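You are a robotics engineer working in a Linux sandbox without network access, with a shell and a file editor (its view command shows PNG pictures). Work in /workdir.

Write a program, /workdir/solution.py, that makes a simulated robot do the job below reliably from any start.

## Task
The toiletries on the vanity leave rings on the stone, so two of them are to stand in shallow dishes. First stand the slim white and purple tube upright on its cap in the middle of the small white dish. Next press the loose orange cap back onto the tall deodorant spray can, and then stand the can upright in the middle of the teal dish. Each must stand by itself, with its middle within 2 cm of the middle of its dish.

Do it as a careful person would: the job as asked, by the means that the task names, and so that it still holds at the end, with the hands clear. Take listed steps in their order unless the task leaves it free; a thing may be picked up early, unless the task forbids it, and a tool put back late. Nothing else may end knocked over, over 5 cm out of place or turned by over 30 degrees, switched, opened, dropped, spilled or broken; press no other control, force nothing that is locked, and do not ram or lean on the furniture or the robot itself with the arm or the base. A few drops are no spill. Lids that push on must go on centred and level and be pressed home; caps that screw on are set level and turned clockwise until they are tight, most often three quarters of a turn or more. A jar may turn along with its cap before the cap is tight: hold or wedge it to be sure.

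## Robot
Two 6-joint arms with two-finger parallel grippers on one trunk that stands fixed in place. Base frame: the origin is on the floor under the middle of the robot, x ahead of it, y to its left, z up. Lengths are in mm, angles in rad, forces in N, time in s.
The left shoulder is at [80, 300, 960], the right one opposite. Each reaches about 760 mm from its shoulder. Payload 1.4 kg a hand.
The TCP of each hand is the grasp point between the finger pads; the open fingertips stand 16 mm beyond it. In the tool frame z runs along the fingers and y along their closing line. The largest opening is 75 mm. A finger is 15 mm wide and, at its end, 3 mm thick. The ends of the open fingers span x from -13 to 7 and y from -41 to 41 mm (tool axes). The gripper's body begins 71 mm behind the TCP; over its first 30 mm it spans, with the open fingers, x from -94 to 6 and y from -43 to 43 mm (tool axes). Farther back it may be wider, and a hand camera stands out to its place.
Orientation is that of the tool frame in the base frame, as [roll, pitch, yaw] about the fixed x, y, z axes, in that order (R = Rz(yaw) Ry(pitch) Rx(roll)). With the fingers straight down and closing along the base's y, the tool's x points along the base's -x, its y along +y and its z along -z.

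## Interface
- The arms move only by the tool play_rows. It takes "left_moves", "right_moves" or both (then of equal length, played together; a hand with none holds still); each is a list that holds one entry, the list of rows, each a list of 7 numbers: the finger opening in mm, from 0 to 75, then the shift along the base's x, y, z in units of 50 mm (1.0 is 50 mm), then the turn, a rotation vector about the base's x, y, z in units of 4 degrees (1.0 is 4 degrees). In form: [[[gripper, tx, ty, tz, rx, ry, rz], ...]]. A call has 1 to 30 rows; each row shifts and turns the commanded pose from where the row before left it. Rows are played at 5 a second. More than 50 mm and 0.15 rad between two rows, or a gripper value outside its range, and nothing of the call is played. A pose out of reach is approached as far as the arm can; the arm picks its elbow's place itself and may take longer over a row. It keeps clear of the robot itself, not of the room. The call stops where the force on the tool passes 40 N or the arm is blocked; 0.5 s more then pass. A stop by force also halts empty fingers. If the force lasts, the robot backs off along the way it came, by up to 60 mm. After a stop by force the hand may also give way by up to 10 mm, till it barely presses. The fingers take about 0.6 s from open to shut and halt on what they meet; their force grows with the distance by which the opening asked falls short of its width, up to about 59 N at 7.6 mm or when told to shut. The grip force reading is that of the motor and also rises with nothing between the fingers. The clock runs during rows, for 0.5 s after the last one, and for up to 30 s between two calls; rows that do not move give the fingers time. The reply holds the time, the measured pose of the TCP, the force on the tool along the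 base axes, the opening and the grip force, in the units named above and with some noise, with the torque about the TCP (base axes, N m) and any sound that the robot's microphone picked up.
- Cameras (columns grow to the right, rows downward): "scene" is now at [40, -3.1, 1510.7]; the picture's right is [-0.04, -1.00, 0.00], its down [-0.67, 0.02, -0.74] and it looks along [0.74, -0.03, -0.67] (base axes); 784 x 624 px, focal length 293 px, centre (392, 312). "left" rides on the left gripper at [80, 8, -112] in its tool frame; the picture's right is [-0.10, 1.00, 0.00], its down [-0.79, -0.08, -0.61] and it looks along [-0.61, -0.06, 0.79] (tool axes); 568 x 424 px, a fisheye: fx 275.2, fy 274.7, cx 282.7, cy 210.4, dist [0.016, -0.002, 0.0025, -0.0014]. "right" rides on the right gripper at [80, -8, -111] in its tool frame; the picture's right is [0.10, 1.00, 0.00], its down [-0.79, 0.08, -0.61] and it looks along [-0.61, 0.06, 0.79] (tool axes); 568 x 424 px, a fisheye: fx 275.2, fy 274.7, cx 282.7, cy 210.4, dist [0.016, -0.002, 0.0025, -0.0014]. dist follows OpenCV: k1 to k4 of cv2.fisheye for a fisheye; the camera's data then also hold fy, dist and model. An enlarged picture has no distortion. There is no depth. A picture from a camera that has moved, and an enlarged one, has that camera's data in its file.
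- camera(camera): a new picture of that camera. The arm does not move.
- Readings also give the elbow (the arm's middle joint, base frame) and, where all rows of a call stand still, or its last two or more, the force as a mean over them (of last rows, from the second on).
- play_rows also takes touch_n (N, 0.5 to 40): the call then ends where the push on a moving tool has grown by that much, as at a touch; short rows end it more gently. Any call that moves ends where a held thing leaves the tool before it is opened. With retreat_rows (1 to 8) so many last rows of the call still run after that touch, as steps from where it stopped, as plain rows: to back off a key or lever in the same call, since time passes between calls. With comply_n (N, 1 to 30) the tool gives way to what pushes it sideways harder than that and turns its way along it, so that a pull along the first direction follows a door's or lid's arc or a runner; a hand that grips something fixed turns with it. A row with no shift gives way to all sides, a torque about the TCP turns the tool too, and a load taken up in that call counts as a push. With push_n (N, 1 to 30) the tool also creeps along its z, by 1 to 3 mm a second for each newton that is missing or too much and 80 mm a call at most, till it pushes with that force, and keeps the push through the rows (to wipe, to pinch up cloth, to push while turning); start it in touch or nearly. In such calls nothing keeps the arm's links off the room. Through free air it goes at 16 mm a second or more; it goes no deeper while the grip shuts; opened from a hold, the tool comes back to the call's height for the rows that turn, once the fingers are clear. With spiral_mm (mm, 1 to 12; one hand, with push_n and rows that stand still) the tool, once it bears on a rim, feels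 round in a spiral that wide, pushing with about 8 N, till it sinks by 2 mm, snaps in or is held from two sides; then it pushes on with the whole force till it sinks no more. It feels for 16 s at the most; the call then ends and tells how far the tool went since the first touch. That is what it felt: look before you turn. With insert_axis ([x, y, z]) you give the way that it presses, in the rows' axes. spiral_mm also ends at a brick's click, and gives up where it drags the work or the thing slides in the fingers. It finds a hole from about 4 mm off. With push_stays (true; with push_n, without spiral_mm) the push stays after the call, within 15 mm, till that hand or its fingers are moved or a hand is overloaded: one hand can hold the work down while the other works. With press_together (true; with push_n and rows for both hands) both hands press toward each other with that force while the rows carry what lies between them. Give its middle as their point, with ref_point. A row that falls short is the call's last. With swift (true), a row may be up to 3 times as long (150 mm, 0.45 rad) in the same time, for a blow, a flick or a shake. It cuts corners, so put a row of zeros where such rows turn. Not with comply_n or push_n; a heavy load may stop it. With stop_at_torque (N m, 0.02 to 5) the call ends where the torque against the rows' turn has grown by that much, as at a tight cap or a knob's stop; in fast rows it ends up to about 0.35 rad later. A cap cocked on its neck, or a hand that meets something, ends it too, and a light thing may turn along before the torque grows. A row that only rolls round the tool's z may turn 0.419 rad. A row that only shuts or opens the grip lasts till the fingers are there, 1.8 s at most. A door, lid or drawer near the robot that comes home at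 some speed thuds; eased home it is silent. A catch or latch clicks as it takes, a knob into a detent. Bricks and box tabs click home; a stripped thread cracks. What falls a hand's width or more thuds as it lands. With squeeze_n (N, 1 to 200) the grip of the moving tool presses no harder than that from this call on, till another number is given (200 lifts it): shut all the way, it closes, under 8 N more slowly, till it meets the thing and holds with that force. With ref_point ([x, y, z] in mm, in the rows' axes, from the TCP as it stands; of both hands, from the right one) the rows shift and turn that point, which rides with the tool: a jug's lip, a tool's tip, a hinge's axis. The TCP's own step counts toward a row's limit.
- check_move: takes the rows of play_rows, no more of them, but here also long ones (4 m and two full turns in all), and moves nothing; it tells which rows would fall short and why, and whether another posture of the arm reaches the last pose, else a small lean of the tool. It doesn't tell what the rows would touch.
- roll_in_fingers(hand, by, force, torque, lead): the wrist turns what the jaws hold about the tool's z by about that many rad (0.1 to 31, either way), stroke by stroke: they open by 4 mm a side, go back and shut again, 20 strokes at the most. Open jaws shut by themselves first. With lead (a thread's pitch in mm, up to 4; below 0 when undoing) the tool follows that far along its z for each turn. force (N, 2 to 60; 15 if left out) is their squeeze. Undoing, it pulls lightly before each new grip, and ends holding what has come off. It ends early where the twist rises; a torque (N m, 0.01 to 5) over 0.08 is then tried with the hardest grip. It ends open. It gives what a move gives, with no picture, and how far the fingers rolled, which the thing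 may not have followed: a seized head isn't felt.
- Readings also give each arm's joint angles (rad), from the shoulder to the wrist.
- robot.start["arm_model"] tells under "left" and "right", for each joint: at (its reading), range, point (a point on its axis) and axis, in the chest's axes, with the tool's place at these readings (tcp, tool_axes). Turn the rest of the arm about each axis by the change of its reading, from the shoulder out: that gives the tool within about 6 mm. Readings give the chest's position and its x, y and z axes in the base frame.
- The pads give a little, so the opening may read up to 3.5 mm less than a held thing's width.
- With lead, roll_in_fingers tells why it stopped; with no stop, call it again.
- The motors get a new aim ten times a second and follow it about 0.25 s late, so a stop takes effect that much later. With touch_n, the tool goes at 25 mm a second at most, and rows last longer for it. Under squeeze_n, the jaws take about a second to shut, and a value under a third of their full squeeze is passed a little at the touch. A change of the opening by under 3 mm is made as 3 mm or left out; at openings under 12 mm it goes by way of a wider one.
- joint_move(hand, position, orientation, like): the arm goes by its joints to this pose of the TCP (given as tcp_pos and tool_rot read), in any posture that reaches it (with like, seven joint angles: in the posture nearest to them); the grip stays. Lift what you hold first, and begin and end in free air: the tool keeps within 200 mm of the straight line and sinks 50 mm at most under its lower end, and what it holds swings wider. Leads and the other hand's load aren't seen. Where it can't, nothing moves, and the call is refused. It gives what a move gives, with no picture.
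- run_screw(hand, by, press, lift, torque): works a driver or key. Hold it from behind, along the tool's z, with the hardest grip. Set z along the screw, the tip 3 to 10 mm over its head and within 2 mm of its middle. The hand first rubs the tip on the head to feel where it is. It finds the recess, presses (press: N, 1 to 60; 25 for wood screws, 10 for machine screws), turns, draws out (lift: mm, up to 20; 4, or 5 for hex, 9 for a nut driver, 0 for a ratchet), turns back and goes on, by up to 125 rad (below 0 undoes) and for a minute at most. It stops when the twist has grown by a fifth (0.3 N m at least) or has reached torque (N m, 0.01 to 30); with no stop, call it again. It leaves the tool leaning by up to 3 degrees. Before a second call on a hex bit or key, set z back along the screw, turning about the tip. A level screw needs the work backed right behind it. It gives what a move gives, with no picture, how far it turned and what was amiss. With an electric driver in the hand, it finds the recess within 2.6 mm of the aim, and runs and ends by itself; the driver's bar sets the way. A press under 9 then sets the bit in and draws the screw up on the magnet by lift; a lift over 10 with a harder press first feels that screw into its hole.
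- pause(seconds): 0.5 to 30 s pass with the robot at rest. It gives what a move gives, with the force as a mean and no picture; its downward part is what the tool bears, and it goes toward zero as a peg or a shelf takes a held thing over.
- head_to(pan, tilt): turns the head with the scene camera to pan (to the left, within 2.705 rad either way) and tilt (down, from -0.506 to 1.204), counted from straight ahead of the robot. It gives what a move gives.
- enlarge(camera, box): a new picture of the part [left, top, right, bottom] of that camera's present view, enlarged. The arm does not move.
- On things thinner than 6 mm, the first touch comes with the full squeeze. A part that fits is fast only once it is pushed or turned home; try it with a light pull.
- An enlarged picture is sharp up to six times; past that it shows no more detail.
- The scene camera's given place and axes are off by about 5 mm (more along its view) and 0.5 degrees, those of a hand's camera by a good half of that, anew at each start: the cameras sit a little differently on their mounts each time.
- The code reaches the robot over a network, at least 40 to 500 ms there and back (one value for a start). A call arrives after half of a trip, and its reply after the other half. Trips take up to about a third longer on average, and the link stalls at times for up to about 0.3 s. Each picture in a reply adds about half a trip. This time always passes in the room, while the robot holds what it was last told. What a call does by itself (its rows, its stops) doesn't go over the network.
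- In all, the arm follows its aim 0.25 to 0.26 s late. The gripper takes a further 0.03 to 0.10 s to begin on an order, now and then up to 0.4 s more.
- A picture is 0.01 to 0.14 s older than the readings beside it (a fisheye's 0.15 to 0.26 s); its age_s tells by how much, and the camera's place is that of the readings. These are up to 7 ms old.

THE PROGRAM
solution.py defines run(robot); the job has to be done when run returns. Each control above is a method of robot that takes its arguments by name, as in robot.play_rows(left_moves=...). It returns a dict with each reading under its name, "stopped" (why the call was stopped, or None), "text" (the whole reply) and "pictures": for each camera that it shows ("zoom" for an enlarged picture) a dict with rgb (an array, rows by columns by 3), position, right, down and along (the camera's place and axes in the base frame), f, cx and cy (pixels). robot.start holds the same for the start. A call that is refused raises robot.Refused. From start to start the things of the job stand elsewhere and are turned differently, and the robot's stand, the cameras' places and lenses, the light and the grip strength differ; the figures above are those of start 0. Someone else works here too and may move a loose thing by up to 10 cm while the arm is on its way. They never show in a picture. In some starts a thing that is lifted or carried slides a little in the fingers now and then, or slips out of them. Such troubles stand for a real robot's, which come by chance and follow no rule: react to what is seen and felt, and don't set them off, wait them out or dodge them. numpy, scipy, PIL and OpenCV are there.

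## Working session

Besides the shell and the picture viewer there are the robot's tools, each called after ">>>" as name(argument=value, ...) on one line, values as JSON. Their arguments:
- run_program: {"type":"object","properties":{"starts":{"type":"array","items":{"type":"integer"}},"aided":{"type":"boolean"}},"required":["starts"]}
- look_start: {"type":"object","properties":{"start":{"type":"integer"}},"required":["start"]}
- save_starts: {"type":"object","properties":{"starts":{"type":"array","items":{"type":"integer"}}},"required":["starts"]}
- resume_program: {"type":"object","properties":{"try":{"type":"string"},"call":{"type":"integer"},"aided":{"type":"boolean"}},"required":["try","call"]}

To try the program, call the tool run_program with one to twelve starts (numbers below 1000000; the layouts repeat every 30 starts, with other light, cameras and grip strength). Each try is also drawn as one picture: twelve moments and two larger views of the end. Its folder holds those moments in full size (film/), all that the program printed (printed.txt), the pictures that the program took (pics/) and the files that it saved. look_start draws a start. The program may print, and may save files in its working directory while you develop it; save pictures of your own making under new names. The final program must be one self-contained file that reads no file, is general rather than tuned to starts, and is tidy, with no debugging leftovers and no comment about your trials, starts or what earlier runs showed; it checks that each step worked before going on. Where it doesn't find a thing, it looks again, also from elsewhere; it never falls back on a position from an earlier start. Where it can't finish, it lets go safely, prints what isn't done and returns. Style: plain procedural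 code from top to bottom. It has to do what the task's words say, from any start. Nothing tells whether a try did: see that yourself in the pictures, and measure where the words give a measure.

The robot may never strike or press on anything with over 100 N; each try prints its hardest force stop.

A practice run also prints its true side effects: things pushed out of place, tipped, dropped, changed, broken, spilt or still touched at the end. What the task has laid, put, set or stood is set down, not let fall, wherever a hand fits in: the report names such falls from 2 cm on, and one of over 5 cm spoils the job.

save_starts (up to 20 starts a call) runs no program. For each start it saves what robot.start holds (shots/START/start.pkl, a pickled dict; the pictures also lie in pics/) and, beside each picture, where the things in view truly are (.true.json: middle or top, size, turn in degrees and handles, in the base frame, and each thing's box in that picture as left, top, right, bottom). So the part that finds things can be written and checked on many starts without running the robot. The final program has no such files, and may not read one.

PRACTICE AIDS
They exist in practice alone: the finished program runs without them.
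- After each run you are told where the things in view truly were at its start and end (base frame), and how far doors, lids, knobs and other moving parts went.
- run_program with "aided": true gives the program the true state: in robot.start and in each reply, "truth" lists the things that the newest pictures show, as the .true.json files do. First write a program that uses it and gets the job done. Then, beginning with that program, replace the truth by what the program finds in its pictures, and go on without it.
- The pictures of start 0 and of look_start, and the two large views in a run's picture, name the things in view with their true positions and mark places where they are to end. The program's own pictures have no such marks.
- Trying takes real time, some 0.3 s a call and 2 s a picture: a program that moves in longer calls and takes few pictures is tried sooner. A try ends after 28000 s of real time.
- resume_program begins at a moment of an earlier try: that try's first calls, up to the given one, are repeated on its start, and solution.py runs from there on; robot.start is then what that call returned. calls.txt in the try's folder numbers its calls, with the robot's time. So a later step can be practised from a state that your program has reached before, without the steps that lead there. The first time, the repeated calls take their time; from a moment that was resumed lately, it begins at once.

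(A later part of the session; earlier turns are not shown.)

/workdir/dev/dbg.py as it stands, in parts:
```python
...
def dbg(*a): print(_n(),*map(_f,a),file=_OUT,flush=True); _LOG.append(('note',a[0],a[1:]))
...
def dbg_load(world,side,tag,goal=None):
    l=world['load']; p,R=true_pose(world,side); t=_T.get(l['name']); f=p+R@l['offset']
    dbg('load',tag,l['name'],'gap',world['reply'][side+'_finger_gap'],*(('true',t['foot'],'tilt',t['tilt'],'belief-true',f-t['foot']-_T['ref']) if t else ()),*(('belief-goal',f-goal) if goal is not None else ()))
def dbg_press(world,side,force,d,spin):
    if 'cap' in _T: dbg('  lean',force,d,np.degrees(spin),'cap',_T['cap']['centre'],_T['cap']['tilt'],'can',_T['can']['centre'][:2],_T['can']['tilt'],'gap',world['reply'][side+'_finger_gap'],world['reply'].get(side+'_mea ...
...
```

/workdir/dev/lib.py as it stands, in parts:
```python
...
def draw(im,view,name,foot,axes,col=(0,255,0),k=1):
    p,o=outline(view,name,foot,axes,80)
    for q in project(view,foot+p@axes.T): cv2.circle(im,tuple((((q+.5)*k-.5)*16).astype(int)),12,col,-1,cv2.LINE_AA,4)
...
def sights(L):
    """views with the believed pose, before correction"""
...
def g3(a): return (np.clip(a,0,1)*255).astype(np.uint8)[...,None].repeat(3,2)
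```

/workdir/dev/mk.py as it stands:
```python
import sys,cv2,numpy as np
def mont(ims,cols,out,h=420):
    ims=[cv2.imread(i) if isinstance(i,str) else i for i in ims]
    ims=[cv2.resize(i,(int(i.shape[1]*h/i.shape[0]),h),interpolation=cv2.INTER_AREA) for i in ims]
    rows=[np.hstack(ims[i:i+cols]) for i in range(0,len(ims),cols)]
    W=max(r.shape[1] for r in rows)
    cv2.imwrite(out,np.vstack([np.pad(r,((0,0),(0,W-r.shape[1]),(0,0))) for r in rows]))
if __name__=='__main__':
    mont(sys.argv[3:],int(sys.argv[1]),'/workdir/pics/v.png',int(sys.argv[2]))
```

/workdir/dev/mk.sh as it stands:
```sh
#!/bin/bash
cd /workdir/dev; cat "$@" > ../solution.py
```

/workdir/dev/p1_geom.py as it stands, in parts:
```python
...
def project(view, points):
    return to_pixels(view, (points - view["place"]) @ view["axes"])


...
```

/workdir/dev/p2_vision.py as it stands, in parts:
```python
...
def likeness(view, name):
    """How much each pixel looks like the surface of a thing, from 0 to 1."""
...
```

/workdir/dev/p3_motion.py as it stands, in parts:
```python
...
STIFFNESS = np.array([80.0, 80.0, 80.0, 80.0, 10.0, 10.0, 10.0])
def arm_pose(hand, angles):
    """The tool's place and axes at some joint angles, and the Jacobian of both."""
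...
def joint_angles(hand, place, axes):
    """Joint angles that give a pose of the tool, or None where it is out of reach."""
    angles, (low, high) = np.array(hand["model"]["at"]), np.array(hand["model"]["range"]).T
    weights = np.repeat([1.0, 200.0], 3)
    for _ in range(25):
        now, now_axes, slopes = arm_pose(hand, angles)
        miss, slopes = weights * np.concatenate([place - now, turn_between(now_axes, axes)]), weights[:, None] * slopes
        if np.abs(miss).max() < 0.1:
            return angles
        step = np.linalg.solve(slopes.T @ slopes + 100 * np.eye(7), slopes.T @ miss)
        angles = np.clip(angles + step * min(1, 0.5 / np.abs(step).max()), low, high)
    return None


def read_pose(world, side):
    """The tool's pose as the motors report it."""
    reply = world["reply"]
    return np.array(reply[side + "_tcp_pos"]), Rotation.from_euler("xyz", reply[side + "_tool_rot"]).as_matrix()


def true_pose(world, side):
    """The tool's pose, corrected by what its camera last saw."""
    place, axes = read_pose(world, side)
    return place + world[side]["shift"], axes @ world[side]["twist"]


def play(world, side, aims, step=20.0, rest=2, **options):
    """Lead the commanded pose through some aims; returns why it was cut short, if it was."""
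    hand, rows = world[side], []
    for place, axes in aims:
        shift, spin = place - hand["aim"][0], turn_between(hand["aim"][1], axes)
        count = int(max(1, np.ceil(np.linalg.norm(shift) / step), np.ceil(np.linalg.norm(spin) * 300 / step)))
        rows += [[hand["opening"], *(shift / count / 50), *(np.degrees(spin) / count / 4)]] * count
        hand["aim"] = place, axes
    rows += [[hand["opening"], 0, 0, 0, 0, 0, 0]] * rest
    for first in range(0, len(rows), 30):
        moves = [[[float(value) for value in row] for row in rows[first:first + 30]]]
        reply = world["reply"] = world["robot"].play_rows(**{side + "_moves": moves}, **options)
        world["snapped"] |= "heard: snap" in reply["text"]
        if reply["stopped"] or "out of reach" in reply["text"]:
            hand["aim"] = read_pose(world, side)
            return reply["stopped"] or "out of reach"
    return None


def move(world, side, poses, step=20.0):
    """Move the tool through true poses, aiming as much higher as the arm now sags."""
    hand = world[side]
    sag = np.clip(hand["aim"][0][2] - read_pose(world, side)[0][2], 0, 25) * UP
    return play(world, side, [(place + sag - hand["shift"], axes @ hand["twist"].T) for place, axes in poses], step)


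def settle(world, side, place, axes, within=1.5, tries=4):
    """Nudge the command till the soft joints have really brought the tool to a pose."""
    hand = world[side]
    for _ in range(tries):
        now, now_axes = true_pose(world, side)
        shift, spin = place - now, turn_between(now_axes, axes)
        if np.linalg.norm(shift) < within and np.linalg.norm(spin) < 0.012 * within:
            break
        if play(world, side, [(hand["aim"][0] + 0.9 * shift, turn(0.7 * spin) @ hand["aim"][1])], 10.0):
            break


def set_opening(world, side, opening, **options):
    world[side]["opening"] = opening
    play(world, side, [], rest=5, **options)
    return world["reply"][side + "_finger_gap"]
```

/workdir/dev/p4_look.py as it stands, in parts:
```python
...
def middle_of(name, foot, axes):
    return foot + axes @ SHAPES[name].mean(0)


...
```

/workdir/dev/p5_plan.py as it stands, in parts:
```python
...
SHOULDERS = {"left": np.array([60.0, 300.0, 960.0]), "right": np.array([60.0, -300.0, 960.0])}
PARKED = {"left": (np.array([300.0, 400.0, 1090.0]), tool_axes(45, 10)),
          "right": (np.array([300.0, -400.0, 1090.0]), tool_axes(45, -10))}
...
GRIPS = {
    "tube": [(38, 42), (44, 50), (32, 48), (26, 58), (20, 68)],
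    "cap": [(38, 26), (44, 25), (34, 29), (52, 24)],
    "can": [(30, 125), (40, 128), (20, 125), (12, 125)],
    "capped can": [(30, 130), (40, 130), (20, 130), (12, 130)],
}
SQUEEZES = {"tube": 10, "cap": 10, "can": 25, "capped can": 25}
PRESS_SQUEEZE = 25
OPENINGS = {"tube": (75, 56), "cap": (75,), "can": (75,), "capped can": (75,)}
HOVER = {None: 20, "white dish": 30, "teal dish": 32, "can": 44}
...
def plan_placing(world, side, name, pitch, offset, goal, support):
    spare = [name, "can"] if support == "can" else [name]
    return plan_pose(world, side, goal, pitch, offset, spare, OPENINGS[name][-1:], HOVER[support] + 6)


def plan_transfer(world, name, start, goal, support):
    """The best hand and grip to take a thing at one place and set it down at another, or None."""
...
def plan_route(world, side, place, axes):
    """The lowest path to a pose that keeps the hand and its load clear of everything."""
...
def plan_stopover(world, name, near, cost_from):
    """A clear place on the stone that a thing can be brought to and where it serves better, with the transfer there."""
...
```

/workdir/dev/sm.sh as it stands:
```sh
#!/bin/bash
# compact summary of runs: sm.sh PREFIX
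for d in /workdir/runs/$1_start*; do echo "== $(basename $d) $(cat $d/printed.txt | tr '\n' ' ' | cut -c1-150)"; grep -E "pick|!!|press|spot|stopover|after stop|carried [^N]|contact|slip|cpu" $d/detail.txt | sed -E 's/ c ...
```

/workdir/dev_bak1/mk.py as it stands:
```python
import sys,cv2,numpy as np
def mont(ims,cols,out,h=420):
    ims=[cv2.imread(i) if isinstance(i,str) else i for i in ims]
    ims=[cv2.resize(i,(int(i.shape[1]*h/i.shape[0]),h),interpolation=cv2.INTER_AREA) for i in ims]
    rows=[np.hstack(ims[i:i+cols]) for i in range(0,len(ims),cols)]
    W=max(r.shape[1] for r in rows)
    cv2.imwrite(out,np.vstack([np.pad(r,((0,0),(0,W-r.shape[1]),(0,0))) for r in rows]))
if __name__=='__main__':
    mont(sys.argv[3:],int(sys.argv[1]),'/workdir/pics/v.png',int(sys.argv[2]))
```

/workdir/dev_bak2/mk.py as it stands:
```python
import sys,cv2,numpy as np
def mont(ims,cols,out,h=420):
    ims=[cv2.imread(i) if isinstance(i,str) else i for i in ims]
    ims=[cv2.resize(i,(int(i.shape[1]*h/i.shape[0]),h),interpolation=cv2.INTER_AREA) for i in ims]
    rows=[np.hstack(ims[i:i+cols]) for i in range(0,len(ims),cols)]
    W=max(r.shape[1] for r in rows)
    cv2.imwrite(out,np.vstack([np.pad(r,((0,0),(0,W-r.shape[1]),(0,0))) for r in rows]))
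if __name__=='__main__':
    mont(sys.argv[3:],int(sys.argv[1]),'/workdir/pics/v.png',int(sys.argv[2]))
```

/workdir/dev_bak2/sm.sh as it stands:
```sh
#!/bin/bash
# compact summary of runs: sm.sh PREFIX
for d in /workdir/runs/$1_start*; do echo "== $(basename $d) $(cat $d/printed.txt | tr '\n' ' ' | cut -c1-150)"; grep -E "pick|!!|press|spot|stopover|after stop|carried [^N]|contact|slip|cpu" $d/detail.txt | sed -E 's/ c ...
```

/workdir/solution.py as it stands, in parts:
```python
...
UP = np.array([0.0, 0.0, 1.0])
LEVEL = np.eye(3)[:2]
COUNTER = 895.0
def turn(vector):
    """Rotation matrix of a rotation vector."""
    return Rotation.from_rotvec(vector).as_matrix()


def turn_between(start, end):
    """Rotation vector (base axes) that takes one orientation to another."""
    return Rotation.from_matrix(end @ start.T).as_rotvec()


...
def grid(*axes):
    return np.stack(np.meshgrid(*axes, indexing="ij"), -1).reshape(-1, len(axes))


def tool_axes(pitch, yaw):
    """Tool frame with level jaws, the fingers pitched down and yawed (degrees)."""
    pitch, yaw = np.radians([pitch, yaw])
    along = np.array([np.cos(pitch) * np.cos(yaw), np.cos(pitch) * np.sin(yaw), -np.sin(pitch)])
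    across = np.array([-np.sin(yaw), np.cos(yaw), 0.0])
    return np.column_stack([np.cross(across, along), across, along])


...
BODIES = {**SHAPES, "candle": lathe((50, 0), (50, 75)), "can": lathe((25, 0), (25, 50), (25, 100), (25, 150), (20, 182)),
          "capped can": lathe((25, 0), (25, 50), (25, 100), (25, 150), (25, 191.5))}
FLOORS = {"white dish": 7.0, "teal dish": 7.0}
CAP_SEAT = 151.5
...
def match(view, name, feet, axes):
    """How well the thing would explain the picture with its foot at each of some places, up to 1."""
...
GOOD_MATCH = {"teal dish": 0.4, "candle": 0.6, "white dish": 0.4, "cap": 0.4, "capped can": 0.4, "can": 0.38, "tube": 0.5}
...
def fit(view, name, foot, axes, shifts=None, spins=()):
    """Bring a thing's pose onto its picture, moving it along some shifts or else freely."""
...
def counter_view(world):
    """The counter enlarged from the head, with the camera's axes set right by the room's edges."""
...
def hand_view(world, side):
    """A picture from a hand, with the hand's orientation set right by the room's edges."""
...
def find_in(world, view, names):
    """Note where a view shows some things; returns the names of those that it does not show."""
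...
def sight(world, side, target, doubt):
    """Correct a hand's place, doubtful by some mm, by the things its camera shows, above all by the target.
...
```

View /workdir/pics/v.png

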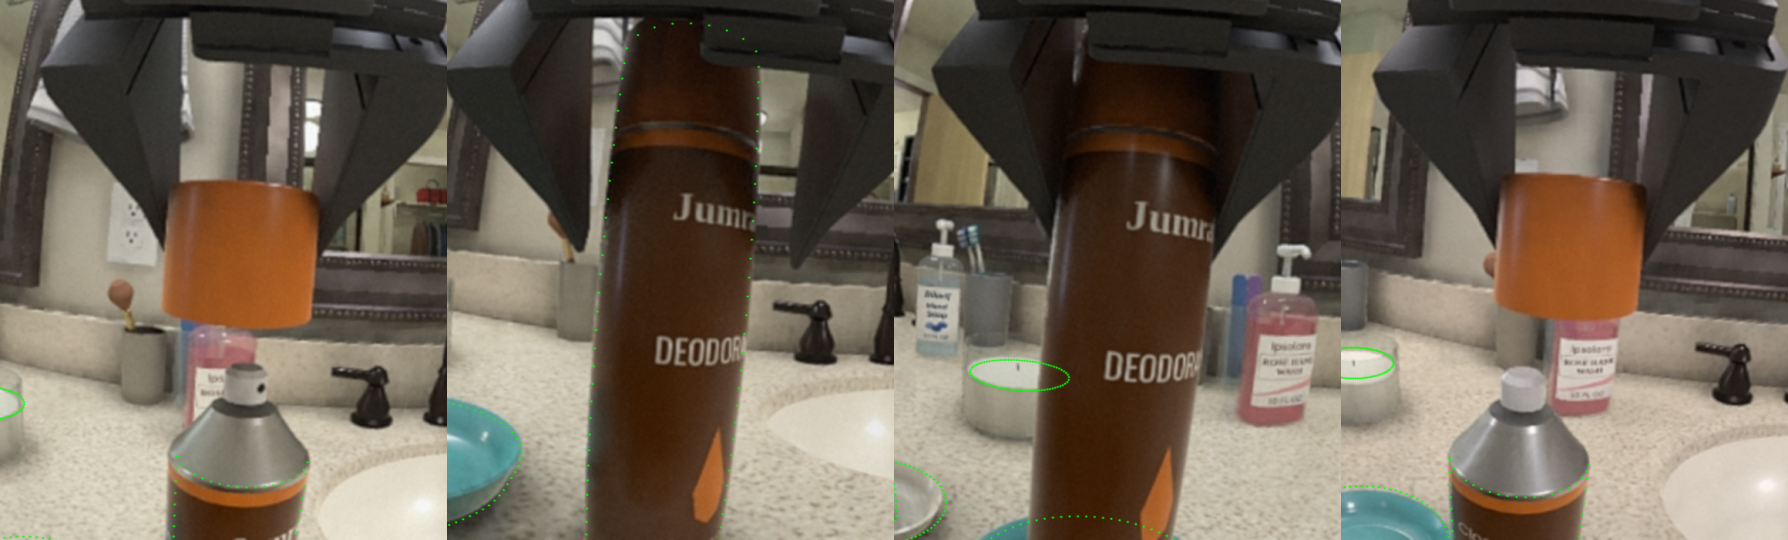

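```bash
cd /workdir/dev && cat > p6_task.py <<'E'


# ---------------------------------------------------------------- handling

def travel(world, side, place, axes):
    return move(world, side, plan_route(world, side, place, axes), 22.0)


def back_away(world, side, way):
    place, axes = true_pose(world, side)
    move(world, side, [(place + way, axes)], 12.0)


def park(world):
    for side, parked in PARKED.items():
        for _ in range(3):
            if np.linalg.norm(true_pose(world, side)[0] - parked[0]) > 50:
                travel(world, side, *parked)


def pick(world, name, plan):
    """Take hold of a thing; False if it was not where it had been seen or the grip came up empty."""
    (foot, axes), side, place, tool = world["things"][name], plan["side"], plan["place"], plan["axes"]
    dbg('pick', name, side, plan)
    world[side]["opening"] = plan["opening"]
    if travel(world, side, place + plan["way"] + 20 * UP, tool) or not sight(world, side, name, 28):
        return False
    move(world, side, [(place + plan["way"] * 0.7, tool)], 12.0)
    settle(world, side, place + plan["way"] * 0.7, tool, 2.5)
    if not sight(world, side, name, 8):
        back_away(world, side, plan["way"] * 0.3)
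        return False
    if nudge(world, side, place - true_pose(world, side)[0], 10.0) or not sight(world, side, name, 4):
        back_away(world, side, plan["way"])
        return False
    settle(world, side, place, tool, 2.0, 3)
    set_opening(world, side, 0, squeeze_n=SQUEEZES[name])
    gap = set_opening(world, side, 0)
    if not 0.5 < gap / (2 * BODIES[name][:, 1].max()) < 1.5:
        set_opening(world, side, plan["opening"])
        back_away(world, side, plan["way"])
        return False
    place, tool = true_pose(world, side)
    world["load"] = dict(name=name, side=side, pitch=plan["pitch"], way=plan["way"], origin=foot, gap=gap, slack=0.0,
                         offset=(foot - place) @ tool * [1, 0, 1], axes=tool.T @ axes, jolted=False)
    del world["things"][name]
    dbg_load(world, side, 'held')
    nudge(world, side, 26 * UP, 9.0)
    dbg_load(world, side, 'lifted')
    return True


def still_holding(world):
    """Whether the load is still in the fingers; after a jolt it is taken to have slid down as far as it could."""
    load = world["load"]
    place, tool = true_pose(world, load["side"])
    if load["jolted"]:
        load["jolted"] = False
        foot = place + tool @ load["offset"]
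        slide = max(0, min(foot[2] - COUNTER, foot[2] + BODIES[load["name"]][:, 2].max() - place[2]))
        load["offset"], load["slack"] = load["offset"] - slide * UP @ tool, load["slack"] + slide
        set_opening(world, load["side"], 0)
        dbg_load(world, load['side'], 'after stop')
    return world["reply"][load["side"] + "_finger_gap"] > 0.3 * load["gap"]


def check_load(world, view):
    """Measure in a picture where the load now sits in the fingers."""
    load = world["load"]
    name = load["name"]
    place, tool = true_pose(world, load["side"])
    foot, axes = place + tool @ load["offset"], tool @ load["axes"]
    feet = foot + grid([0], [0], np.arange(-30, 9 + load["slack"], 2.0) if name != "capped can" else [0])
    turns = np.radians(np.arange(-60, 61, 15)) if name == "tube" else [0]
    scores, axes = max(((match(view, name, feet, turn(UP * angle) @ axes), turn(UP * angle) @ axes) for angle in turns),
                       key=lambda trial: trial[0].max())
    score, seen, axes = fit(view, name, feet[scores.argmax()], axes, {"tube": UP[None], "capped can": LEVEL}.get(name))
    dbg('load seen', name, score, seen - foot)
    if score > GOOD_MATCH[name]:
        load["offset"], load["axes"] = (seen - place) @ tool, tool.T @ axes


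def view_over(world, support, doubt):
    """The view of a hand that has come with its load over a support, or None if the support is not there."""
    side = world["load"]["side"]
    view = sight(world, side, support, doubt)
    if not view:
        expected = world["things"][support][0]
        found = not find_in(world, counter_view(world), [support])
        dbg('from head', found, world["things"][support][0] - expected)
        if found and support in FLOORS and np.linalg.norm(world["things"][support][0] - expected) < 8:
            view = sight(world, side, None, 16)
    return view


def lower(world, place):
    """Sink towards a place in small steps till the load rests and the hand no longer follows; False if it never does."""
    side = world["load"]["side"]
    heights = [true_pose(world, side)[0][2]]
    while len(heights) < 45 and heights[-1] > place[2] - 16 - world["load"]["slack"]:
        drift = np.clip(0.5 * (place - true_pose(world, side)[0]), -1, 1) * [1, 1, 0]
        if nudge(world, side, drift - 3 * UP, rest=1):
            break
        heights.append(true_pose(world, side)[0][2])
        steps = 2 if heights[-1] < place[2] + 3 and not world["load"]["slack"] else 4
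        if len(heights) > steps and heights[-1 - steps] - heights[-1] < 1.6:
            dbg('lower', -np.diff(heights), 'contact', true_pose(world, side)[0] - place)
            return not nudge(world, side, 2 * steps * UP, rest=1)
    dbg('no contact', -np.diff(heights))
    return False


def press_home(world):
    """Lean on the held cap a little more each step, keeping it level and over the can, till it snaps; then ease off."""
    side = world["load"]["side"]
    hand = world[side]
    set_opening(world, side, 0, squeeze_n=PRESS_SQUEEZE)
    (place, axes), aims = read_pose(world, side), [hand["aim"]]
    wrench = np.concatenate([-UP, np.cross(axes @ world["load"]["offset"], -UP)]) / 1000
    bias = joint_angles(hand, *hand["aim"]) - joint_angles(hand, place, axes)
    for force in np.arange(2.5, 36, 2.5):
        now, now_axes = read_pose(world, side)
        wanted = joint_angles(hand, np.array([*place[:2], now[2]]), axes)
        bias += 0.5 * (wanted - joint_angles(hand, now, now_axes))
        lean = arm_pose(hand, wanted)[2].T @ wrench * force / STIFFNESS
        dbg_press(world, side, force, now - place, turn_between(axes, now_axes))
        if world["snapped"] or np.abs(lean + bias).max() > 0.44 or np.linalg.norm((now - place) * [1, 1, 0.4]) > 12:
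            break
        aims.append(arm_pose(hand, wanted + bias + lean)[:2])
        if play(world, side, aims[-1:], 15.0):
            return world["snapped"]
    dbg('pressed', force, world['snapped'], world['reply'].get(side + '_mean force'), read_pose(world, side)[0] - place)
    play(world, side, aims[::-1], 15.0)
    return world["snapped"]


def set_down(world, foot, support, doubt):
    """Carry the load to a place on the counter, or on a support, and lower it there; False if it did not get there."""
    load = world["load"]
    side, rise = load["side"], HOVER[support] * UP
    plan = plan_placing(world, side, load["name"], load["pitch"], load["offset"], foot, support)
    dbg('put', support, side, plan)
    if not plan:
        return False
    load["way"] = plan["way"]
    stopped = travel(world, side, plan["place"] + rise, plan["axes"])
    dbg_load(world, side, 'carried ' + str(stopped))
    view = not load["jolted"] and view_over(world, support, doubt)
    if not view:
        return False
    check_load(world, view)
    place = foot - plan["axes"] @ load["offset"]
    settle(world, side, place + rise, plan["axes"], 1.5)
    dbg_load(world, side, 'above', foot)
    if load["jolted"] or np.linalg.norm(true_pose(world, side)[0] - place - rise) > 8:
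        return False
    if not nudge(world, side, 8 * UP - rise, 6.0) and lower(world, place) and (support != "can" or press_home(world)):
        return True
    if still_holding(world):
        back_away(world, side, rise)
    return False


def let_go(world):
    """Ease the fingers open and draw the hand away."""
    load, side = world["load"], world["load"]["side"]
    place, tool = true_pose(world, side)
    dbg_load(world, side, 'down')
    world["things"][load["name"]] = place + tool @ load["offset"], tool @ load["axes"]
    openings = np.minimum(world["reply"][side + "_finger_gap"] + np.array([0, 0, 4, 4, 8, 8, 15, 25, 50, 75, 75]),
                          OPENINGS[load["name"]][-1])
    world["reply"] = world["robot"].play_rows(**{side + "_moves": [[[float(gap), 0, 0, 0, 0, 0, 0] for gap in openings]]})
    dbg_load(world, side, 'let go')
    world[side]["opening"], world["load"] = openings[-1], None
    back_away(world, side, load["way"])


def put(world, foot, support):
    """Set the load down at a place or on a support and let go of it; failing that, back where it came from."""
    load = world["load"]
    for attempt in range(5):
        if attempt == 3:
            foot, support = load["origin"], None
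        if not still_holding(world) or set_down(world, on_top_of(world, support) if support else foot, support,
                                                20 + 8 * min(attempt, 1) if support else 8):
            break
    else:
        lower(world, true_pose(world, load["side"])[0] * [1, 1, 0])
    let_go(world)


# ---------------------------------------------------------------- the job

def survey(world):
    """Find everything afresh, from the head and if need be from the hands; returns the things still not seen."""
    world["earlier"].update(world["things"])
    world["overview"], world["things"] = counter_view(world), {}
    missing = find_in(world, world["overview"], ("teal dish", "candle", "white dish", "cap", "can", "tube"))
    return [name for name in missing if name != "candle"]


def stands_in(world, name, dish):
    things = world["things"]
    return name in things and dish in things and np.linalg.norm((things[name][0] - things[dish][0])[:2]) < 13


def on_top_of(world, support):
    return world["things"][support][0] + FLOORS.get(support, CAP_SEAT) * UP


def transfer_to(world, name, plan, goal, support):
    """Take a thing as planned and put it at its goal; False if there is no plan."""
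    if plan and pick(world, name, plan):
        put(world, goal, support)
    return bool(plan)


def bring(world, name, support):
    """Bring a thing onto its support, or to a stopover if no hand reaches both; False if neither can be done."""
    start, goal = world["things"][name][0], on_top_of(world, support)

    def cost_from(foot):
        return (plan_transfer(world, name, foot, goal, support) or {}).get("cost")

    if transfer_to(world, name, plan_transfer(world, name, start, goal, support), goal, support):
        return True
    stopover, plan = plan_stopover(world, name, (start + goal) / 2, cost_from)
    dbg('stopover', stopover - world["things"]["white dish"][0] if plan else None)
    return transfer_to(world, name, plan, stopover, None)


def draw_can_nearer(world):
    """Stand the can where a hand reaches well over it."""
    pitch, height = GRIPS["cap"][0]

    def cost_from(foot):
        plans = [plan_placing(world, side, "cap", pitch, -height * UP @ tool_axes(pitch, 0), foot + CAP_SEAT * UP, "can")
                 for side in SHOULDERS]
        return min((plan["cost"] for plan in plans if plan), default=None)

    spot, plan = plan_stopover(world, "can", world["things"]["teal dish"][0] - [60, 0, 0], cost_from)
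    dbg('can spot', spot - world["things"]["white dish"][0] if plan else None)
    return transfer_to(world, "can", plan, spot, None)


def left_to_do(world):
    steps = {"stand the tube in the white dish": stands_in(world, "tube", "white dish"),
             "press the cap onto the can": world["snapped"] and "capped can" in world["things"],
             "stand the can in the teal dish": stands_in(world, "capped can", "teal dish")}
    return [step for step, done in steps.items() if not done]


def next_step(world):
    """Work at the first step that is not done; False if there is no way to."""
    things = world["things"]
    if not stands_in(world, "tube", "white dish"):
        return bring(world, "tube", "white dish")
    if world["snapped"] and "capped can" in things:
        return bring(world, "capped can", "teal dish")
    if "capped can" in things:
        foot, axes = things["can"] = things.pop("capped can")
        things["cap"] = foot + CAP_SEAT * UP, axes
    world["snapped"] = False
    return bring(world, "cap", "can") or draw_can_nearer(world)


def run(robot):
    world = dict(robot=robot, reply=robot.start, things={}, earlier={}, load=None, snapped=False)
    for side, parked in PARKED.items():
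        place, axes = read_pose(world, side)
        world[side] = dict(aim=(place, axes), shift=np.zeros(3), twist=np.eye(3), opening=75, doubt=4.5,
                           model=robot.start["arm_model"][side], chest=np.array(robot.start["chest position"]))
        move(world, side, [(place + [-20, 0, 115], axes), parked], 35.0)
        hand_view(world, side)
    robot.head_to(pan=0, tilt=0.8)
    missing = survey(world)
    for _ in range(16):
        if missing or not left_to_do(world) or not next_step(world):
            break
        park(world)
        missing = survey(world)
    if missing:
        print("Not found:", ", ".join(missing))
    print("Not done: " + "; ".join(left_to_do(world)) if left_to_do(world) else "All done.")
E
python3 - <<'E'
s=open('p3_motion.py').read()
s=s.replace('''            hand["aim"] = read_pose(world, side)
            return''','''            hand["aim"] = read_pose(world, side)
            if reply["stopped"] and world["load"]:
                world["load"]["jolted"] = True
            return''')
s=s.replace('''def settle(''','''def nudge(world, side, shift, step=20.0, rest=2):
    place, axes = world[side]["aim"]
    return play(world, side, [(place + shift, axes)], step, rest)


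def settle(''')
s=s.replace('''    """Nudge the command till''','''    """Adjust the command till''')
s=s.replace('''    """Joint angles that give a pose of the tool, or None where it is out of reach."""''','''    """Joint angles that bring the tool to a pose, or as near as they can."""''')
s=s.replace('''        if np.abs(miss).max() < 0.1:
            return angles
''','''        if np.abs(miss).max() < 0.1:
            break
''').replace('''low, high)
    return None
''','''low, high)
    return angles
''')
open('p3_motion.py','w').write(s)
s=open('p5_plan.py').read()
s=s.replace('SQUEEZES = {"tube": 10, "cap": 10,','SQUEEZES = {"tube": 25, "cap": 15,')
open('p5_plan.py','w').write(s)
s=open('sm.sh').read()
s=s.replace('pick|!!|press|spot|stopover|after stop|carried [^N]|contact|slip|cpu','pick|!!|press|spot|stopover|after stop|carried [^N]|no contact|slip|from head F|put.*None$')
open('sm.sh','w').write(s)
E
./mk.sh p[1-6]_*.py dbg.py; python3 -m pyflakes ../solution.py 2>&1 | head
```

```text
python3.13: No module named pyflakes
```

>>> run_program(starts=[100,101,102,103,104,105], aided=true)

```text
start 100: the program ran to its end; ended at 250 s after 130 calls; force stops 0; side effects: none; picture: runs/018_start100/film.png
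truly, at the start (base frame, mm): night serum middle [525.0, 290.0, 950.0], turned -92.0 degrees; shell dish middle [570.0, 70.0, 906.0], turned 0.0 degrees; deodorant spray middle [539.0, -171.0, 986.0], turned -20.0 degrees; ring dish middle [580.0, -60.0, 908.0], turned 0.0 degrees; deodorant cap middle [650.0, 260.0, 914.0], turned 0.0 degrees; top vanity drawer middle [693.0, 41.0, 765.0], slid to 0.0 (shut 0.0, open 390.0); jar candle middle [760.0, 98.0, 932.0], turned 0.0 degrees
truly, at the end (base frame, mm): night serum middle [573.0, 69.0, 957.0], turned -116.0 degrees; shell dish middle [570.0, 70.0, 906.0], turned 0.0 degrees; deodorant spray middle [583.0, -55.0, 993.0], turned -11.0 degrees; ring dish middle [580.0, -60.0, 908.0], turned 0.0 degrees; deodorant cap middle [583.0, -55.0, 1072.0], turned -28.0 degrees
truly, parts that move: top vanity drawer slides from 0 (shut) to 390 (open) mm: 0 at the start, 0 to 0 on the way, 0 at the end; hand soap pump slides from 0 (shut) to 14 (open) mm: -0 at the start, -0 to -0 on the way, -0 at the end; dental tape lid turns from 0 (shut) to 120 (open) degrees: -0 at the start, -0 to -0 on the way, -0 at the end; rose hand wash pump slides from 0 (shut) to 14 (open) mm: -0 at the start, -0 to -0 on the way, -0 at the end; middle vanity drawer slides from 0 (shut) to 390 (open) mm: 0 at the start, 0 to 0 on the way, 0 at the end; left sink cold tap turns from 0 (shut) to 80 (open) degrees: 0 at the start, 0 to 0 on the way, 0 at the end
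All done.

start 101: the program ran to its end; ended at 322 s after 166 calls; force stops 0; side effects: none; picture: runs/018_start101/film.png
truly, at the start (base frame, mm): night serum middle [548.0, 221.0, 950.0], turned -66.0 degrees; shell dish middle [570.0, 70.0, 906.0], turned 0.0 degrees; deodorant spray middle [704.0, -15.0, 986.0], turned 24.0 degrees; ring dish middle [580.0, -60.0, 908.0], turned 0.0 degrees; deodorant cap middle [650.0, 260.0, 914.0], turned 0.0 degrees; top vanity drawer middle [693.0, 41.0, 765.0], slid to 0.0 (shut 0.0, open 390.0); jar candle middle [760.0, 98.0, 932.0], turned 0.0 degrees
truly, at the end (base frame, mm): night serum middle [577.0, 65.0, 957.0], turned -81.0 degrees; shell dish middle [570.0, 70.0, 906.0], turned 0.0 degrees; deodorant spray middle [581.0, -56.0, 993.0], turned 24.0 degrees; ring dish middle [580.0, -60.0, 908.0], turned 0.0 degrees; deodorant cap middle [581.0, -56.0, 1072.0], turned -38.0 degrees
truly, parts that move: top vanity drawer slides from 0 (shut) to 390 (open) mm: 0 at the start, 0 to 0 on the way, 0 at the end; hand soap pump slides from 0 (shut) to 14 (open) mm: -0 at the start, -0 to -0 on the way, -0 at the end; dental tape lid turns from 0 (shut) to 120 (open) degrees: -0 at the start, -0 to -0 on the way, -0 at the end; rose hand wash pump slides from 0 (shut) to 14 (open) mm: -0 at the start, -0 to -0 on the way, -0 at the end; middle vanity drawer slides from 0 (shut) to 390 (open) mm: 0 at the start, 0 to 0 on the way, 0 at the end; left sink cold tap turns from 0 (shut) to 80 (open) degrees: 0 at the start, 0 to 0 on the way, 0 at the end
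All done.

start 102: the program ran to its end; ended at 261 s after 135 calls; force stops 0; side effects: none; picture: runs/018_start102/film.png
truly, at the start (base frame, mm): night serum middle [514.0, 245.0, 950.0], turned 104.0 degrees; shell dish middle [520.0, 70.0, 906.0], turned 0.0 degrees; deodorant spray middle [589.0, -172.0, 986.0], turned -111.0 degrees; ring dish middle [530.0, -60.0, 908.0], turned 0.0 degrees; deodorant cap middle [600.0, 260.0, 914.0], turned 0.0 degrees; dental tape lid middle [614.0, 42.0, 748.0], turned to -0.0 degrees (shut 0.0, open 120.0); jar candle middle [710.0, 98.0, 932.0], turned 0.0 degrees; top vanity drawer middle [643.0, 41.0, 765.0], slid to 0.0 (shut 0.0, open 390.0); hand soap middle [812.0, 305.0, 971.0], turned -50.0 degrees
truly, at the end (base frame, mm): night serum middle [525.0, 67.0, 957.0], turned 87.0 degrees; shell dish middle [520.0, 70.0, 906.0], turned 0.0 degrees; deodorant spray middle [528.0, -64.0, 993.0], turned -100.0 degrees; ring dish middle [530.0, -60.0, 908.0], turned 0.0 degrees; deodorant cap middle [528.0, -64.0, 1072.0], turned -33.0 degrees
truly, parts that move: dental tape lid turns from 0 (shut) to 120 (open) degrees: -0 at the start, -0 to -0 on the way, -0 at the end; top vanity drawer slides from 0 (shut) to 390 (open) mm: 0 at the start, 0 to 0 on the way, 0 at the end; hand soap pump slides from 0 (shut) to 14 (open) mm: -0 at the start, -0 to -0 on the way, -0 at the end; rose hand wash pump slides from 0 (shut) to 14 (open) mm: -0 at the start, -0 to -0 on the way, -0 at the end; middle vanity drawer slides from 0 (shut) to 390 (open) mm: 0 at the start, 0 to 0 on the way, 0 at the end; left sink cold tap turns from 0 (shut) to 80 (open) degrees: 0 at the start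, 0 to 0 on the way, 0 at the end; right sink hot tap turns from 0 (shut) to 80 (open) degrees: 0 at the start, 0 to 0 on the way, 0 at the end
All done.

start 103: the program ran to its end; ended at 410 s after 154 calls; force stops 0; side effects: none; picture: runs/018_start103/film.png
truly, at the start (base frame, mm): night serum middle [623.0, 28.0, 950.0], turned -30.0 degrees; shell dish middle [520.0, 20.0, 906.0], turned 0.0 degrees; deodorant spray middle [638.0, -213.0, 986.0], turned 169.0 degrees; ring dish middle [530.0, -110.0, 908.0], turned 0.0 degrees; deodorant cap middle [600.0, 210.0, 914.0], turned 0.0 degrees; dental tape lid middle [614.0, -8.0, 748.0], turned to -0.0 degrees (shut 0.0, open 120.0); top vanity drawer middle [643.0, -9.0, 765.0], slid to 0.0 (shut 0.0, open 390.0); jar candle middle [710.0, 48.0, 932.0], turned 0.0 degrees; hand soap middle [812.0, 255.0, 971.0], turned -50.0 degrees
truly, at the end (base frame, mm): night serum middle [623.0, 28.0, 950.0], turned -30.0 degrees; shell dish middle [520.0, 20.0, 906.0], turned 0.0 degrees; deodorant spray middle [638.0, -213.0, 986.0], turned 169.0 degrees; ring dish middle [530.0, -110.0, 908.0], turned 0.0 degrees; deodorant cap middle [600.0, 210.0, 914.0], turned 0.0 degrees
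truly, parts that move: dental tape lid turns from 0 (shut) to 120 (open) degrees: -0 at the start, -0 to -0 on the way, -0 at the end; top vanity drawer slides from 0 (shut) to 390 (open) mm: 0 at the start, 0 to 0 on the way, 0 at the end; hand soap pump slides from 0 (shut) to 14 (open) mm: -0 at the start, -0 to -0 on the way, -0 at the end; rose hand wash pump slides from 0 (shut) to 14 (open) mm: -0 at the start, -0 to -0 on the way, -0 at the end
Not done: stand the tube in the white dish; press the cap onto the can; stand the can in the teal dish

start 104: the program ran to its end; ended at 312 s after 178 calls; force stops 0; side effects: none; picture: runs/018_start104/film.png
truly, at the start (base frame, mm): night serum middle [501.0, 147.0, 950.0], turned 49.0 degrees; shell dish middle [520.0, 20.0, 906.0], turned 0.0 degrees; deodorant spray middle [692.0, -154.0, 986.0], turned -158.0 degrees; ring dish middle [530.0, -110.0, 908.0], turned 0.0 degrees; deodorant cap middle [600.0, 210.0, 914.0], turned 0.0 degrees; dental tape lid middle [614.0, -8.0, 748.0], turned to -0.0 degrees (shut 0.0, open 120.0); top vanity drawer middle [643.0, -9.0, 765.0], slid to 0.0 (shut 0.0, open 390.0); jar candle middle [710.0, 48.0, 932.0], turned 0.0 degrees; hand soap middle [812.0, 255.0, 971.0], turned -50.0 degrees
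truly, at the end (base frame, mm): night serum middle [524.0, 17.0, 957.0], turned 29.0 degrees; shell dish middle [520.0, 20.0, 906.0], turned 0.0 degrees; deodorant spray middle [531.0, -107.0, 993.0], turned -145.0 degrees; ring dish middle [530.0, -110.0, 908.0], turned 0.0 degrees; deodorant cap middle [531.0, -107.0, 1072.0], turned -36.0 degrees
truly, parts that move: dental tape lid turns from 0 (shut) to 120 (open) degrees: -0 at the start, -0 to -0 on the way, -0 at the end; top vanity drawer slides from 0 (shut) to 390 (open) mm: 0 at the start, 0 to 0 on the way, 0 at the end; hand soap pump slides from 0 (shut) to 14 (open) mm: -0 at the start, -0 to -0 on the way, -0 at the end; rose hand wash pump slides from 0 (shut) to 14 (open) mm: -0 at the start, -0 to -0 on the way, -0 at the end; right sink hot tap turns from 0 (shut) to 80 (open) degrees: 0 at the start, 0 to 0 on the way, 0 at the end; left sink cold tap turns from 0 (shut) to 80 (open) degrees: 0 at the start, 0 to 0 on the way, 0 at the end; middle vanity drawer slides from 0 (shut) to 390 (open) mm: 0 at the start, 0 to 0 on the way, 0 at the end
All done.

start 105: the program ran to its end; ended at 320 s after 169 calls; force stops 0; side effects: none; picture: runs/018_start105/film.png
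truly, at the start (base frame, mm): night serum middle [535.0, 219.0, 950.0], turned 149.0 degrees; shell dish middle [520.0, 70.0, 906.0], turned 0.0 degrees; deodorant spray middle [665.0, -122.0, 986.0], turned 64.0 degrees; ring dish middle [530.0, -60.0, 908.0], turned 0.0 degrees; deodorant cap middle [600.0, 260.0, 914.0], turned 0.0 degrees; dental tape lid middle [614.0, 42.0, 748.0], turned to -0.0 degrees (shut 0.0, open 120.0); jar candle middle [710.0, 98.0, 932.0], turned 0.0 degrees; top vanity drawer middle [643.0, 41.0, 765.0], slid to 0.0 (shut 0.0, open 390.0); hand soap middle [812.0, 305.0, 971.0], turned -50.0 degrees
truly, at the end (base frame, mm): night serum middle [524.0, 66.0, 957.0], turned 124.0 degrees; shell dish middle [520.0, 70.0, 906.0], turned 0.0 degrees; deodorant spray middle [535.0, -56.0, 993.0], turned 75.0 degrees; ring dish middle [530.0, -60.0, 908.0], turned 0.0 degrees; deodorant cap middle [535.0, -56.0, 1072.0], turned -35.0 degrees
truly, parts that move: dental tape lid turns from 0 (shut) to 120 (open) degrees: -0 at the start, -0 to -0 on the way, -0 at the end; top vanity drawer slides from 0 (shut) to 390 (open) mm: 0 at the start, 0 to 0 on the way, 0 at the end; hand soap pump slides from 0 (shut) to 14 (open) mm: -0 at the start, -0 to -0 on the way, -0 at the end; rose hand wash pump slides from 0 (shut) to 14 (open) mm: -0 at the start, -0 to -0 on the way, -0 at the end; middle vanity drawer slides from 0 (shut) to 390 (open) mm: 0 at the start, 0 to 0 on the way, 0 at the end; right sink hot tap turns from 0 (shut) to 80 (open) degrees: 0 at the start, 0 to 0 on the way, 0 at the end; left sink cold tap turns from 0 (shut) to 80 (open) degrees: 0 at the start, 0 to 0 on the way, 0 at the end
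All done.
```

```bash
cd /workdir/dev; ./sm.sh 018; sed -n 1,22p /workdir/runs/018_start103/detail.txt | cut -c1-230
```

```text
== 018_start100 All done. 
7 pick tube left room 42 pitch 44 yaw -1;33 stopover [-24. 116.6 0. ];33 pick cap left room 19 pitch 38 yaw -4;65 pick cap right room 16 pitch 34 yaw 45;97 !! ['heard: snap'];97 pressed 17.50 True [0.36, 0.22, 15.46] [-2.5 -0.2 -9.3];103 pick capped can right room 89 pitch 30 yaw 15;
== 018_start101 All done. 
7 pick tube left room 42 pitch 44 yaw -9;37 stopover None;37 can spot [ -23.8 -247.7 0. ];37 pick can right room 28 pitch 12 yaw 24;66 stopover [-24. 116.3 0. ];66 pick cap left room 19 pitch 38 yaw -4;96 pick cap right room 16 pitch 34 yaw 45;130 !! ['heard: snap'];130 pressed 17.50 True [2.92, 0.86, 14.45] [ 0.3 1.7 -9.2];136 pick capped can right room 89 pitch 30 yaw 14;
== 018_start102 All done. 
7 pick tube left room 40 pitch 44 yaw -7;39 stopover [-24.3 116.7 0. ];39 pick cap left room 19 pitch 38 yaw -4;69 pick cap right room 17 pitch 38 yaw 48;101 !! ['heard: snap'];101 pressed 17.50 True [1.08, 0.74, 14.67] [-1.8 -0.4 -8.4];107 pick capped can right room 89 pitch 30 yaw 13;
== 018_start103 Not done: stand the tube in the white dish; press the cap onto the can; stand the can in the teal dish 
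7 pick tube left room 9 pitch 38 yaw -19;13 pick tube left room 9 pitch 38 yaw -19;19 pick tube left room 9 pitch 38 yaw -19;25 pick tube left room 9 pitch 38 yaw -19;36 pick tube left room 9 pitch 38 yaw -19;42 pick tube left room 9 pitch 38 yaw -19;52 pick tube left room 9 pitch 38 yaw -19;63 pick tube left room 9 pitch 38 yaw -19;69 pick tube left room 11 pitch 44 yaw -19;81 pick tube left room 11 pitch 44 yaw -19;93 pick tube left room 9 pitch 38 yaw -19;106 pick tube left room 9 pitch 38 yaw -19;119 pick tube left room 12 pitch 44 yaw -19;125 pick tube left room 10 pitch 44 yaw -19;134 !! ["left hand out of reach, approached as far as the arm can: row 4 (row 4: the arm can't take that pose from this"];137 pick tube left room 11 pitch 44 yaw -19;143 pick tube left room 10 pitch 44 yaw -19;
== 018_start104 All done. 
7 pick tube left room 42 pitch 44 yaw -19;41 stopover None;41 can spot [ -22.4 -248.2 0. ];41 pick can right room 67 pitch 30 yaw 12;73 stopover [-22.8 116. 0. ];73 pick cap left room 19 pitch 38 yaw -9;105 pick cap right room 19 pitch 38 yaw 44;138 !! ['heard: snap'];138 pressed 15.00 True [-1.24, 1.13, 13.74] [-2.5 0.1 -7.3];144 pick capped can right room 89 pitch 30 yaw 9;
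== 018_start105 All done. 
7 pick tube left room 20 pitch 44 yaw -2;39 stopover None;39 can spot [ -21.5 -248.3 0. ];39 pick can right room 67 pitch 30 yaw 16;67 stopover [-21.9 115.6 0. ];67 pick cap left room 19 pitch 38 yaw -3;97 pick cap right room 18 pitch 38 yaw 48;131 !! ['heard: snap'];131 pressed 17.50 True [1.54, 0.46, 14.75] [ 0.6 0.8 -7.5];137 pick capped can right room 89 pitch 30 yaw 15;
7   found teal dish 0.83 [ 538.6 -117.3  895. ] [0. 0. 0.] 0
7   found candle 0.72 [725.1  45.  895. ] [6.5 4.3 0. ] 0
7   found white dish 0.86 [527.4  17.  895. ] [-1.2  4.3  0. ] 0
7   found cap 0.92 [610.8 211.5 895. ] [2.2 8.8 0. ] 0
7   found can 0.58 [ 648.4 -223.   895. ] [ 1.8 -2.7  0. ] 0
7   found tube 0.63 [633.2  25.  895. ] [1.7 4.3 0. ] 0
7 pick tube left cost 43 room 9 pitch 38 yaw -19 open 75 way 46
10  sight left tube shift [ 4.2 -3.1  3.4] teal  0.76 [-2.   5.7  1.9] candl 0.95 [-13.9   0.6   1.5] white 0.50 [ 1.2 -1.   0.1] can 0.64 [-5.2 12.   1.5] tube 0.49 [ 20.4  -9.5 -12.1]
13   found teal dish 0.98 [ 538.6 -117.3  895. ] [0. 0. 0.] 0
13   found candle 0.73 [725.1  45.7 895. ] [6.4 5.  0. ] 0
13   found white dish 1.01 [527.5  17.2 895. ] [-1.2  4.6  0. ] 0
13   found cap 0.92 [610.8 211.9 895. ] [2.1 9.2 0. ] 0
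13   found can 0.59 [ 648.7 -222.6  895. ] [ 2.  -2.3  0. ] 0
13   found tube 0.64 [632.8  25.  895. ] [1.1 4.3 0. ] 0
13 pick tube left cost 43 room 9 pitch 38 yaw -19 open 75 way 46
16  sight left tube shift [ 4.1 -2.   3.2] teal  0.76 [-3.   7.8  3. ] candl 0.94 [-16.3   1.    1.8] white 0.46 [ 2.6 -2.3 -1.5] can 0.61 [-6.1 13.7  2.4] tube 0.48 [ 4.7 -1.8 -3.1]
19   found teal dish 0.98 [ 538.5 -117.7  895. ] [0. 0. 0.] 0
19   found candle 0.73 [724.9  45.1 895. ] [6.5 4.8 0. ] 0
19   found white dish 1.01 [527.4  16.7 895. ] [-1.1  4.4  0. ] 0
19   found cap 0.92 [610.8 211.4 895. ] [2.3 9.1 0. ] 0
19   found can 0.59 [ 648.3 -223.3  895. ] [ 1.9 -2.6  0. ] 0
19   found tube 0.63 [633.5  24.5 895. ] [2.  4.2 0. ] 0
```

```bash
cd /workdir/dev && grep " sight" /workdir/runs/018_start103/detail.txt | sed -E 's/.*(tube [0-9.]+ .*)/\1/' | tr '\n' ';' | tr -s ' '; echo; grep " sight" /workdir/runs/018_start103/detail.txt | cut -d' ' -f1 | tr '\n' ' '; cat > v7.py <<'E'
from lib import *
ims=[]
for arg in sys.argv[1:]:
  run,ns=arg.split(':'); L=load(run)
  for n,w,side,target,T in sights(L):
    if str(n) not in ns.split(','): continue
    v=hand_view(w,side)
    c=project(v,middle_of(target,*w['things'][target])).astype(int); x0=np.clip(c[0]-110,0,340); y0=np.clip(c[1]-110,0,200)
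    im=cv2.resize(v['rgb'][:,:,::-1],None,fx=2,fy=2,interpolation=cv2.INTER_CUBIC); raw=im.copy()
    for k,(f,A) in w['things'].items(): draw(im,v,k,f,A,k=2)
    lk=cv2.resize(g3(likeness(v,target)),None,fx=2,fy=2)
    ims+=[i[2*y0:2*y0+440,2*x0:2*x0+440][::-1,::-1] for i in (im,lk)]
mont(ims,4,'../pics/v.png',440)
E
python3 v7.py 018_start103:10,16,28,31,72,75
```

```text
tube 0.49 [ 20.4 -9.5 -12.1];tube 0.48 [ 4.7 -1.8 -3.1];tube 0.52 [20.5 -7.1 -8.1];tube 0.56 [13.9 -4.6 -5.3];tube 0.43 [19.4 -8.7 -7.8];tube 0.49 [ 21.3 -9.5 -11.3];tube 0.50 [18.2 -6.9 -6.6];tube 0.40 [ 0.2 -0.6 -0.7];tube 0.50 [10.7 -3.9 -3.7];tube 0.43 [-1.8 -0.2 -0.4];tube 0.50 [ 23.4 -8.1 -11.4];tube 0.55 [16.7 -6. -8.5];tube 0.47 [ 5.3 -2.5 -2.5];tube 0.53 [16.1 -5.9 -8. ];tube 0.47 [ 20.8 -6.4 -10. ];tube 0.51 [12.4 -4.4 -4.3];tube 0.41 [-3.1 0.2 0.3];tube 0.51 [19.3 -7.1 -6.9];tube 0.43 [13.6 -5.5 -5.3];tube 0.57 [ 20.9 -7.2 -10.9];tube 0.55 [11.6 -4. -6. ];tube 0.42 [13.5 -5.3 -7.5];tube 0.54 [ 22.3 -8.3 -11.3];tube 0.51 [17.2 -6.4 -8.7];tube 0.46 [ 21. -6.3 -10.9];
10 16 22 28 32 39 45 48 55 59 66 72 77 84 89 96 102 109 115 122 128 132 140 146 150 
```

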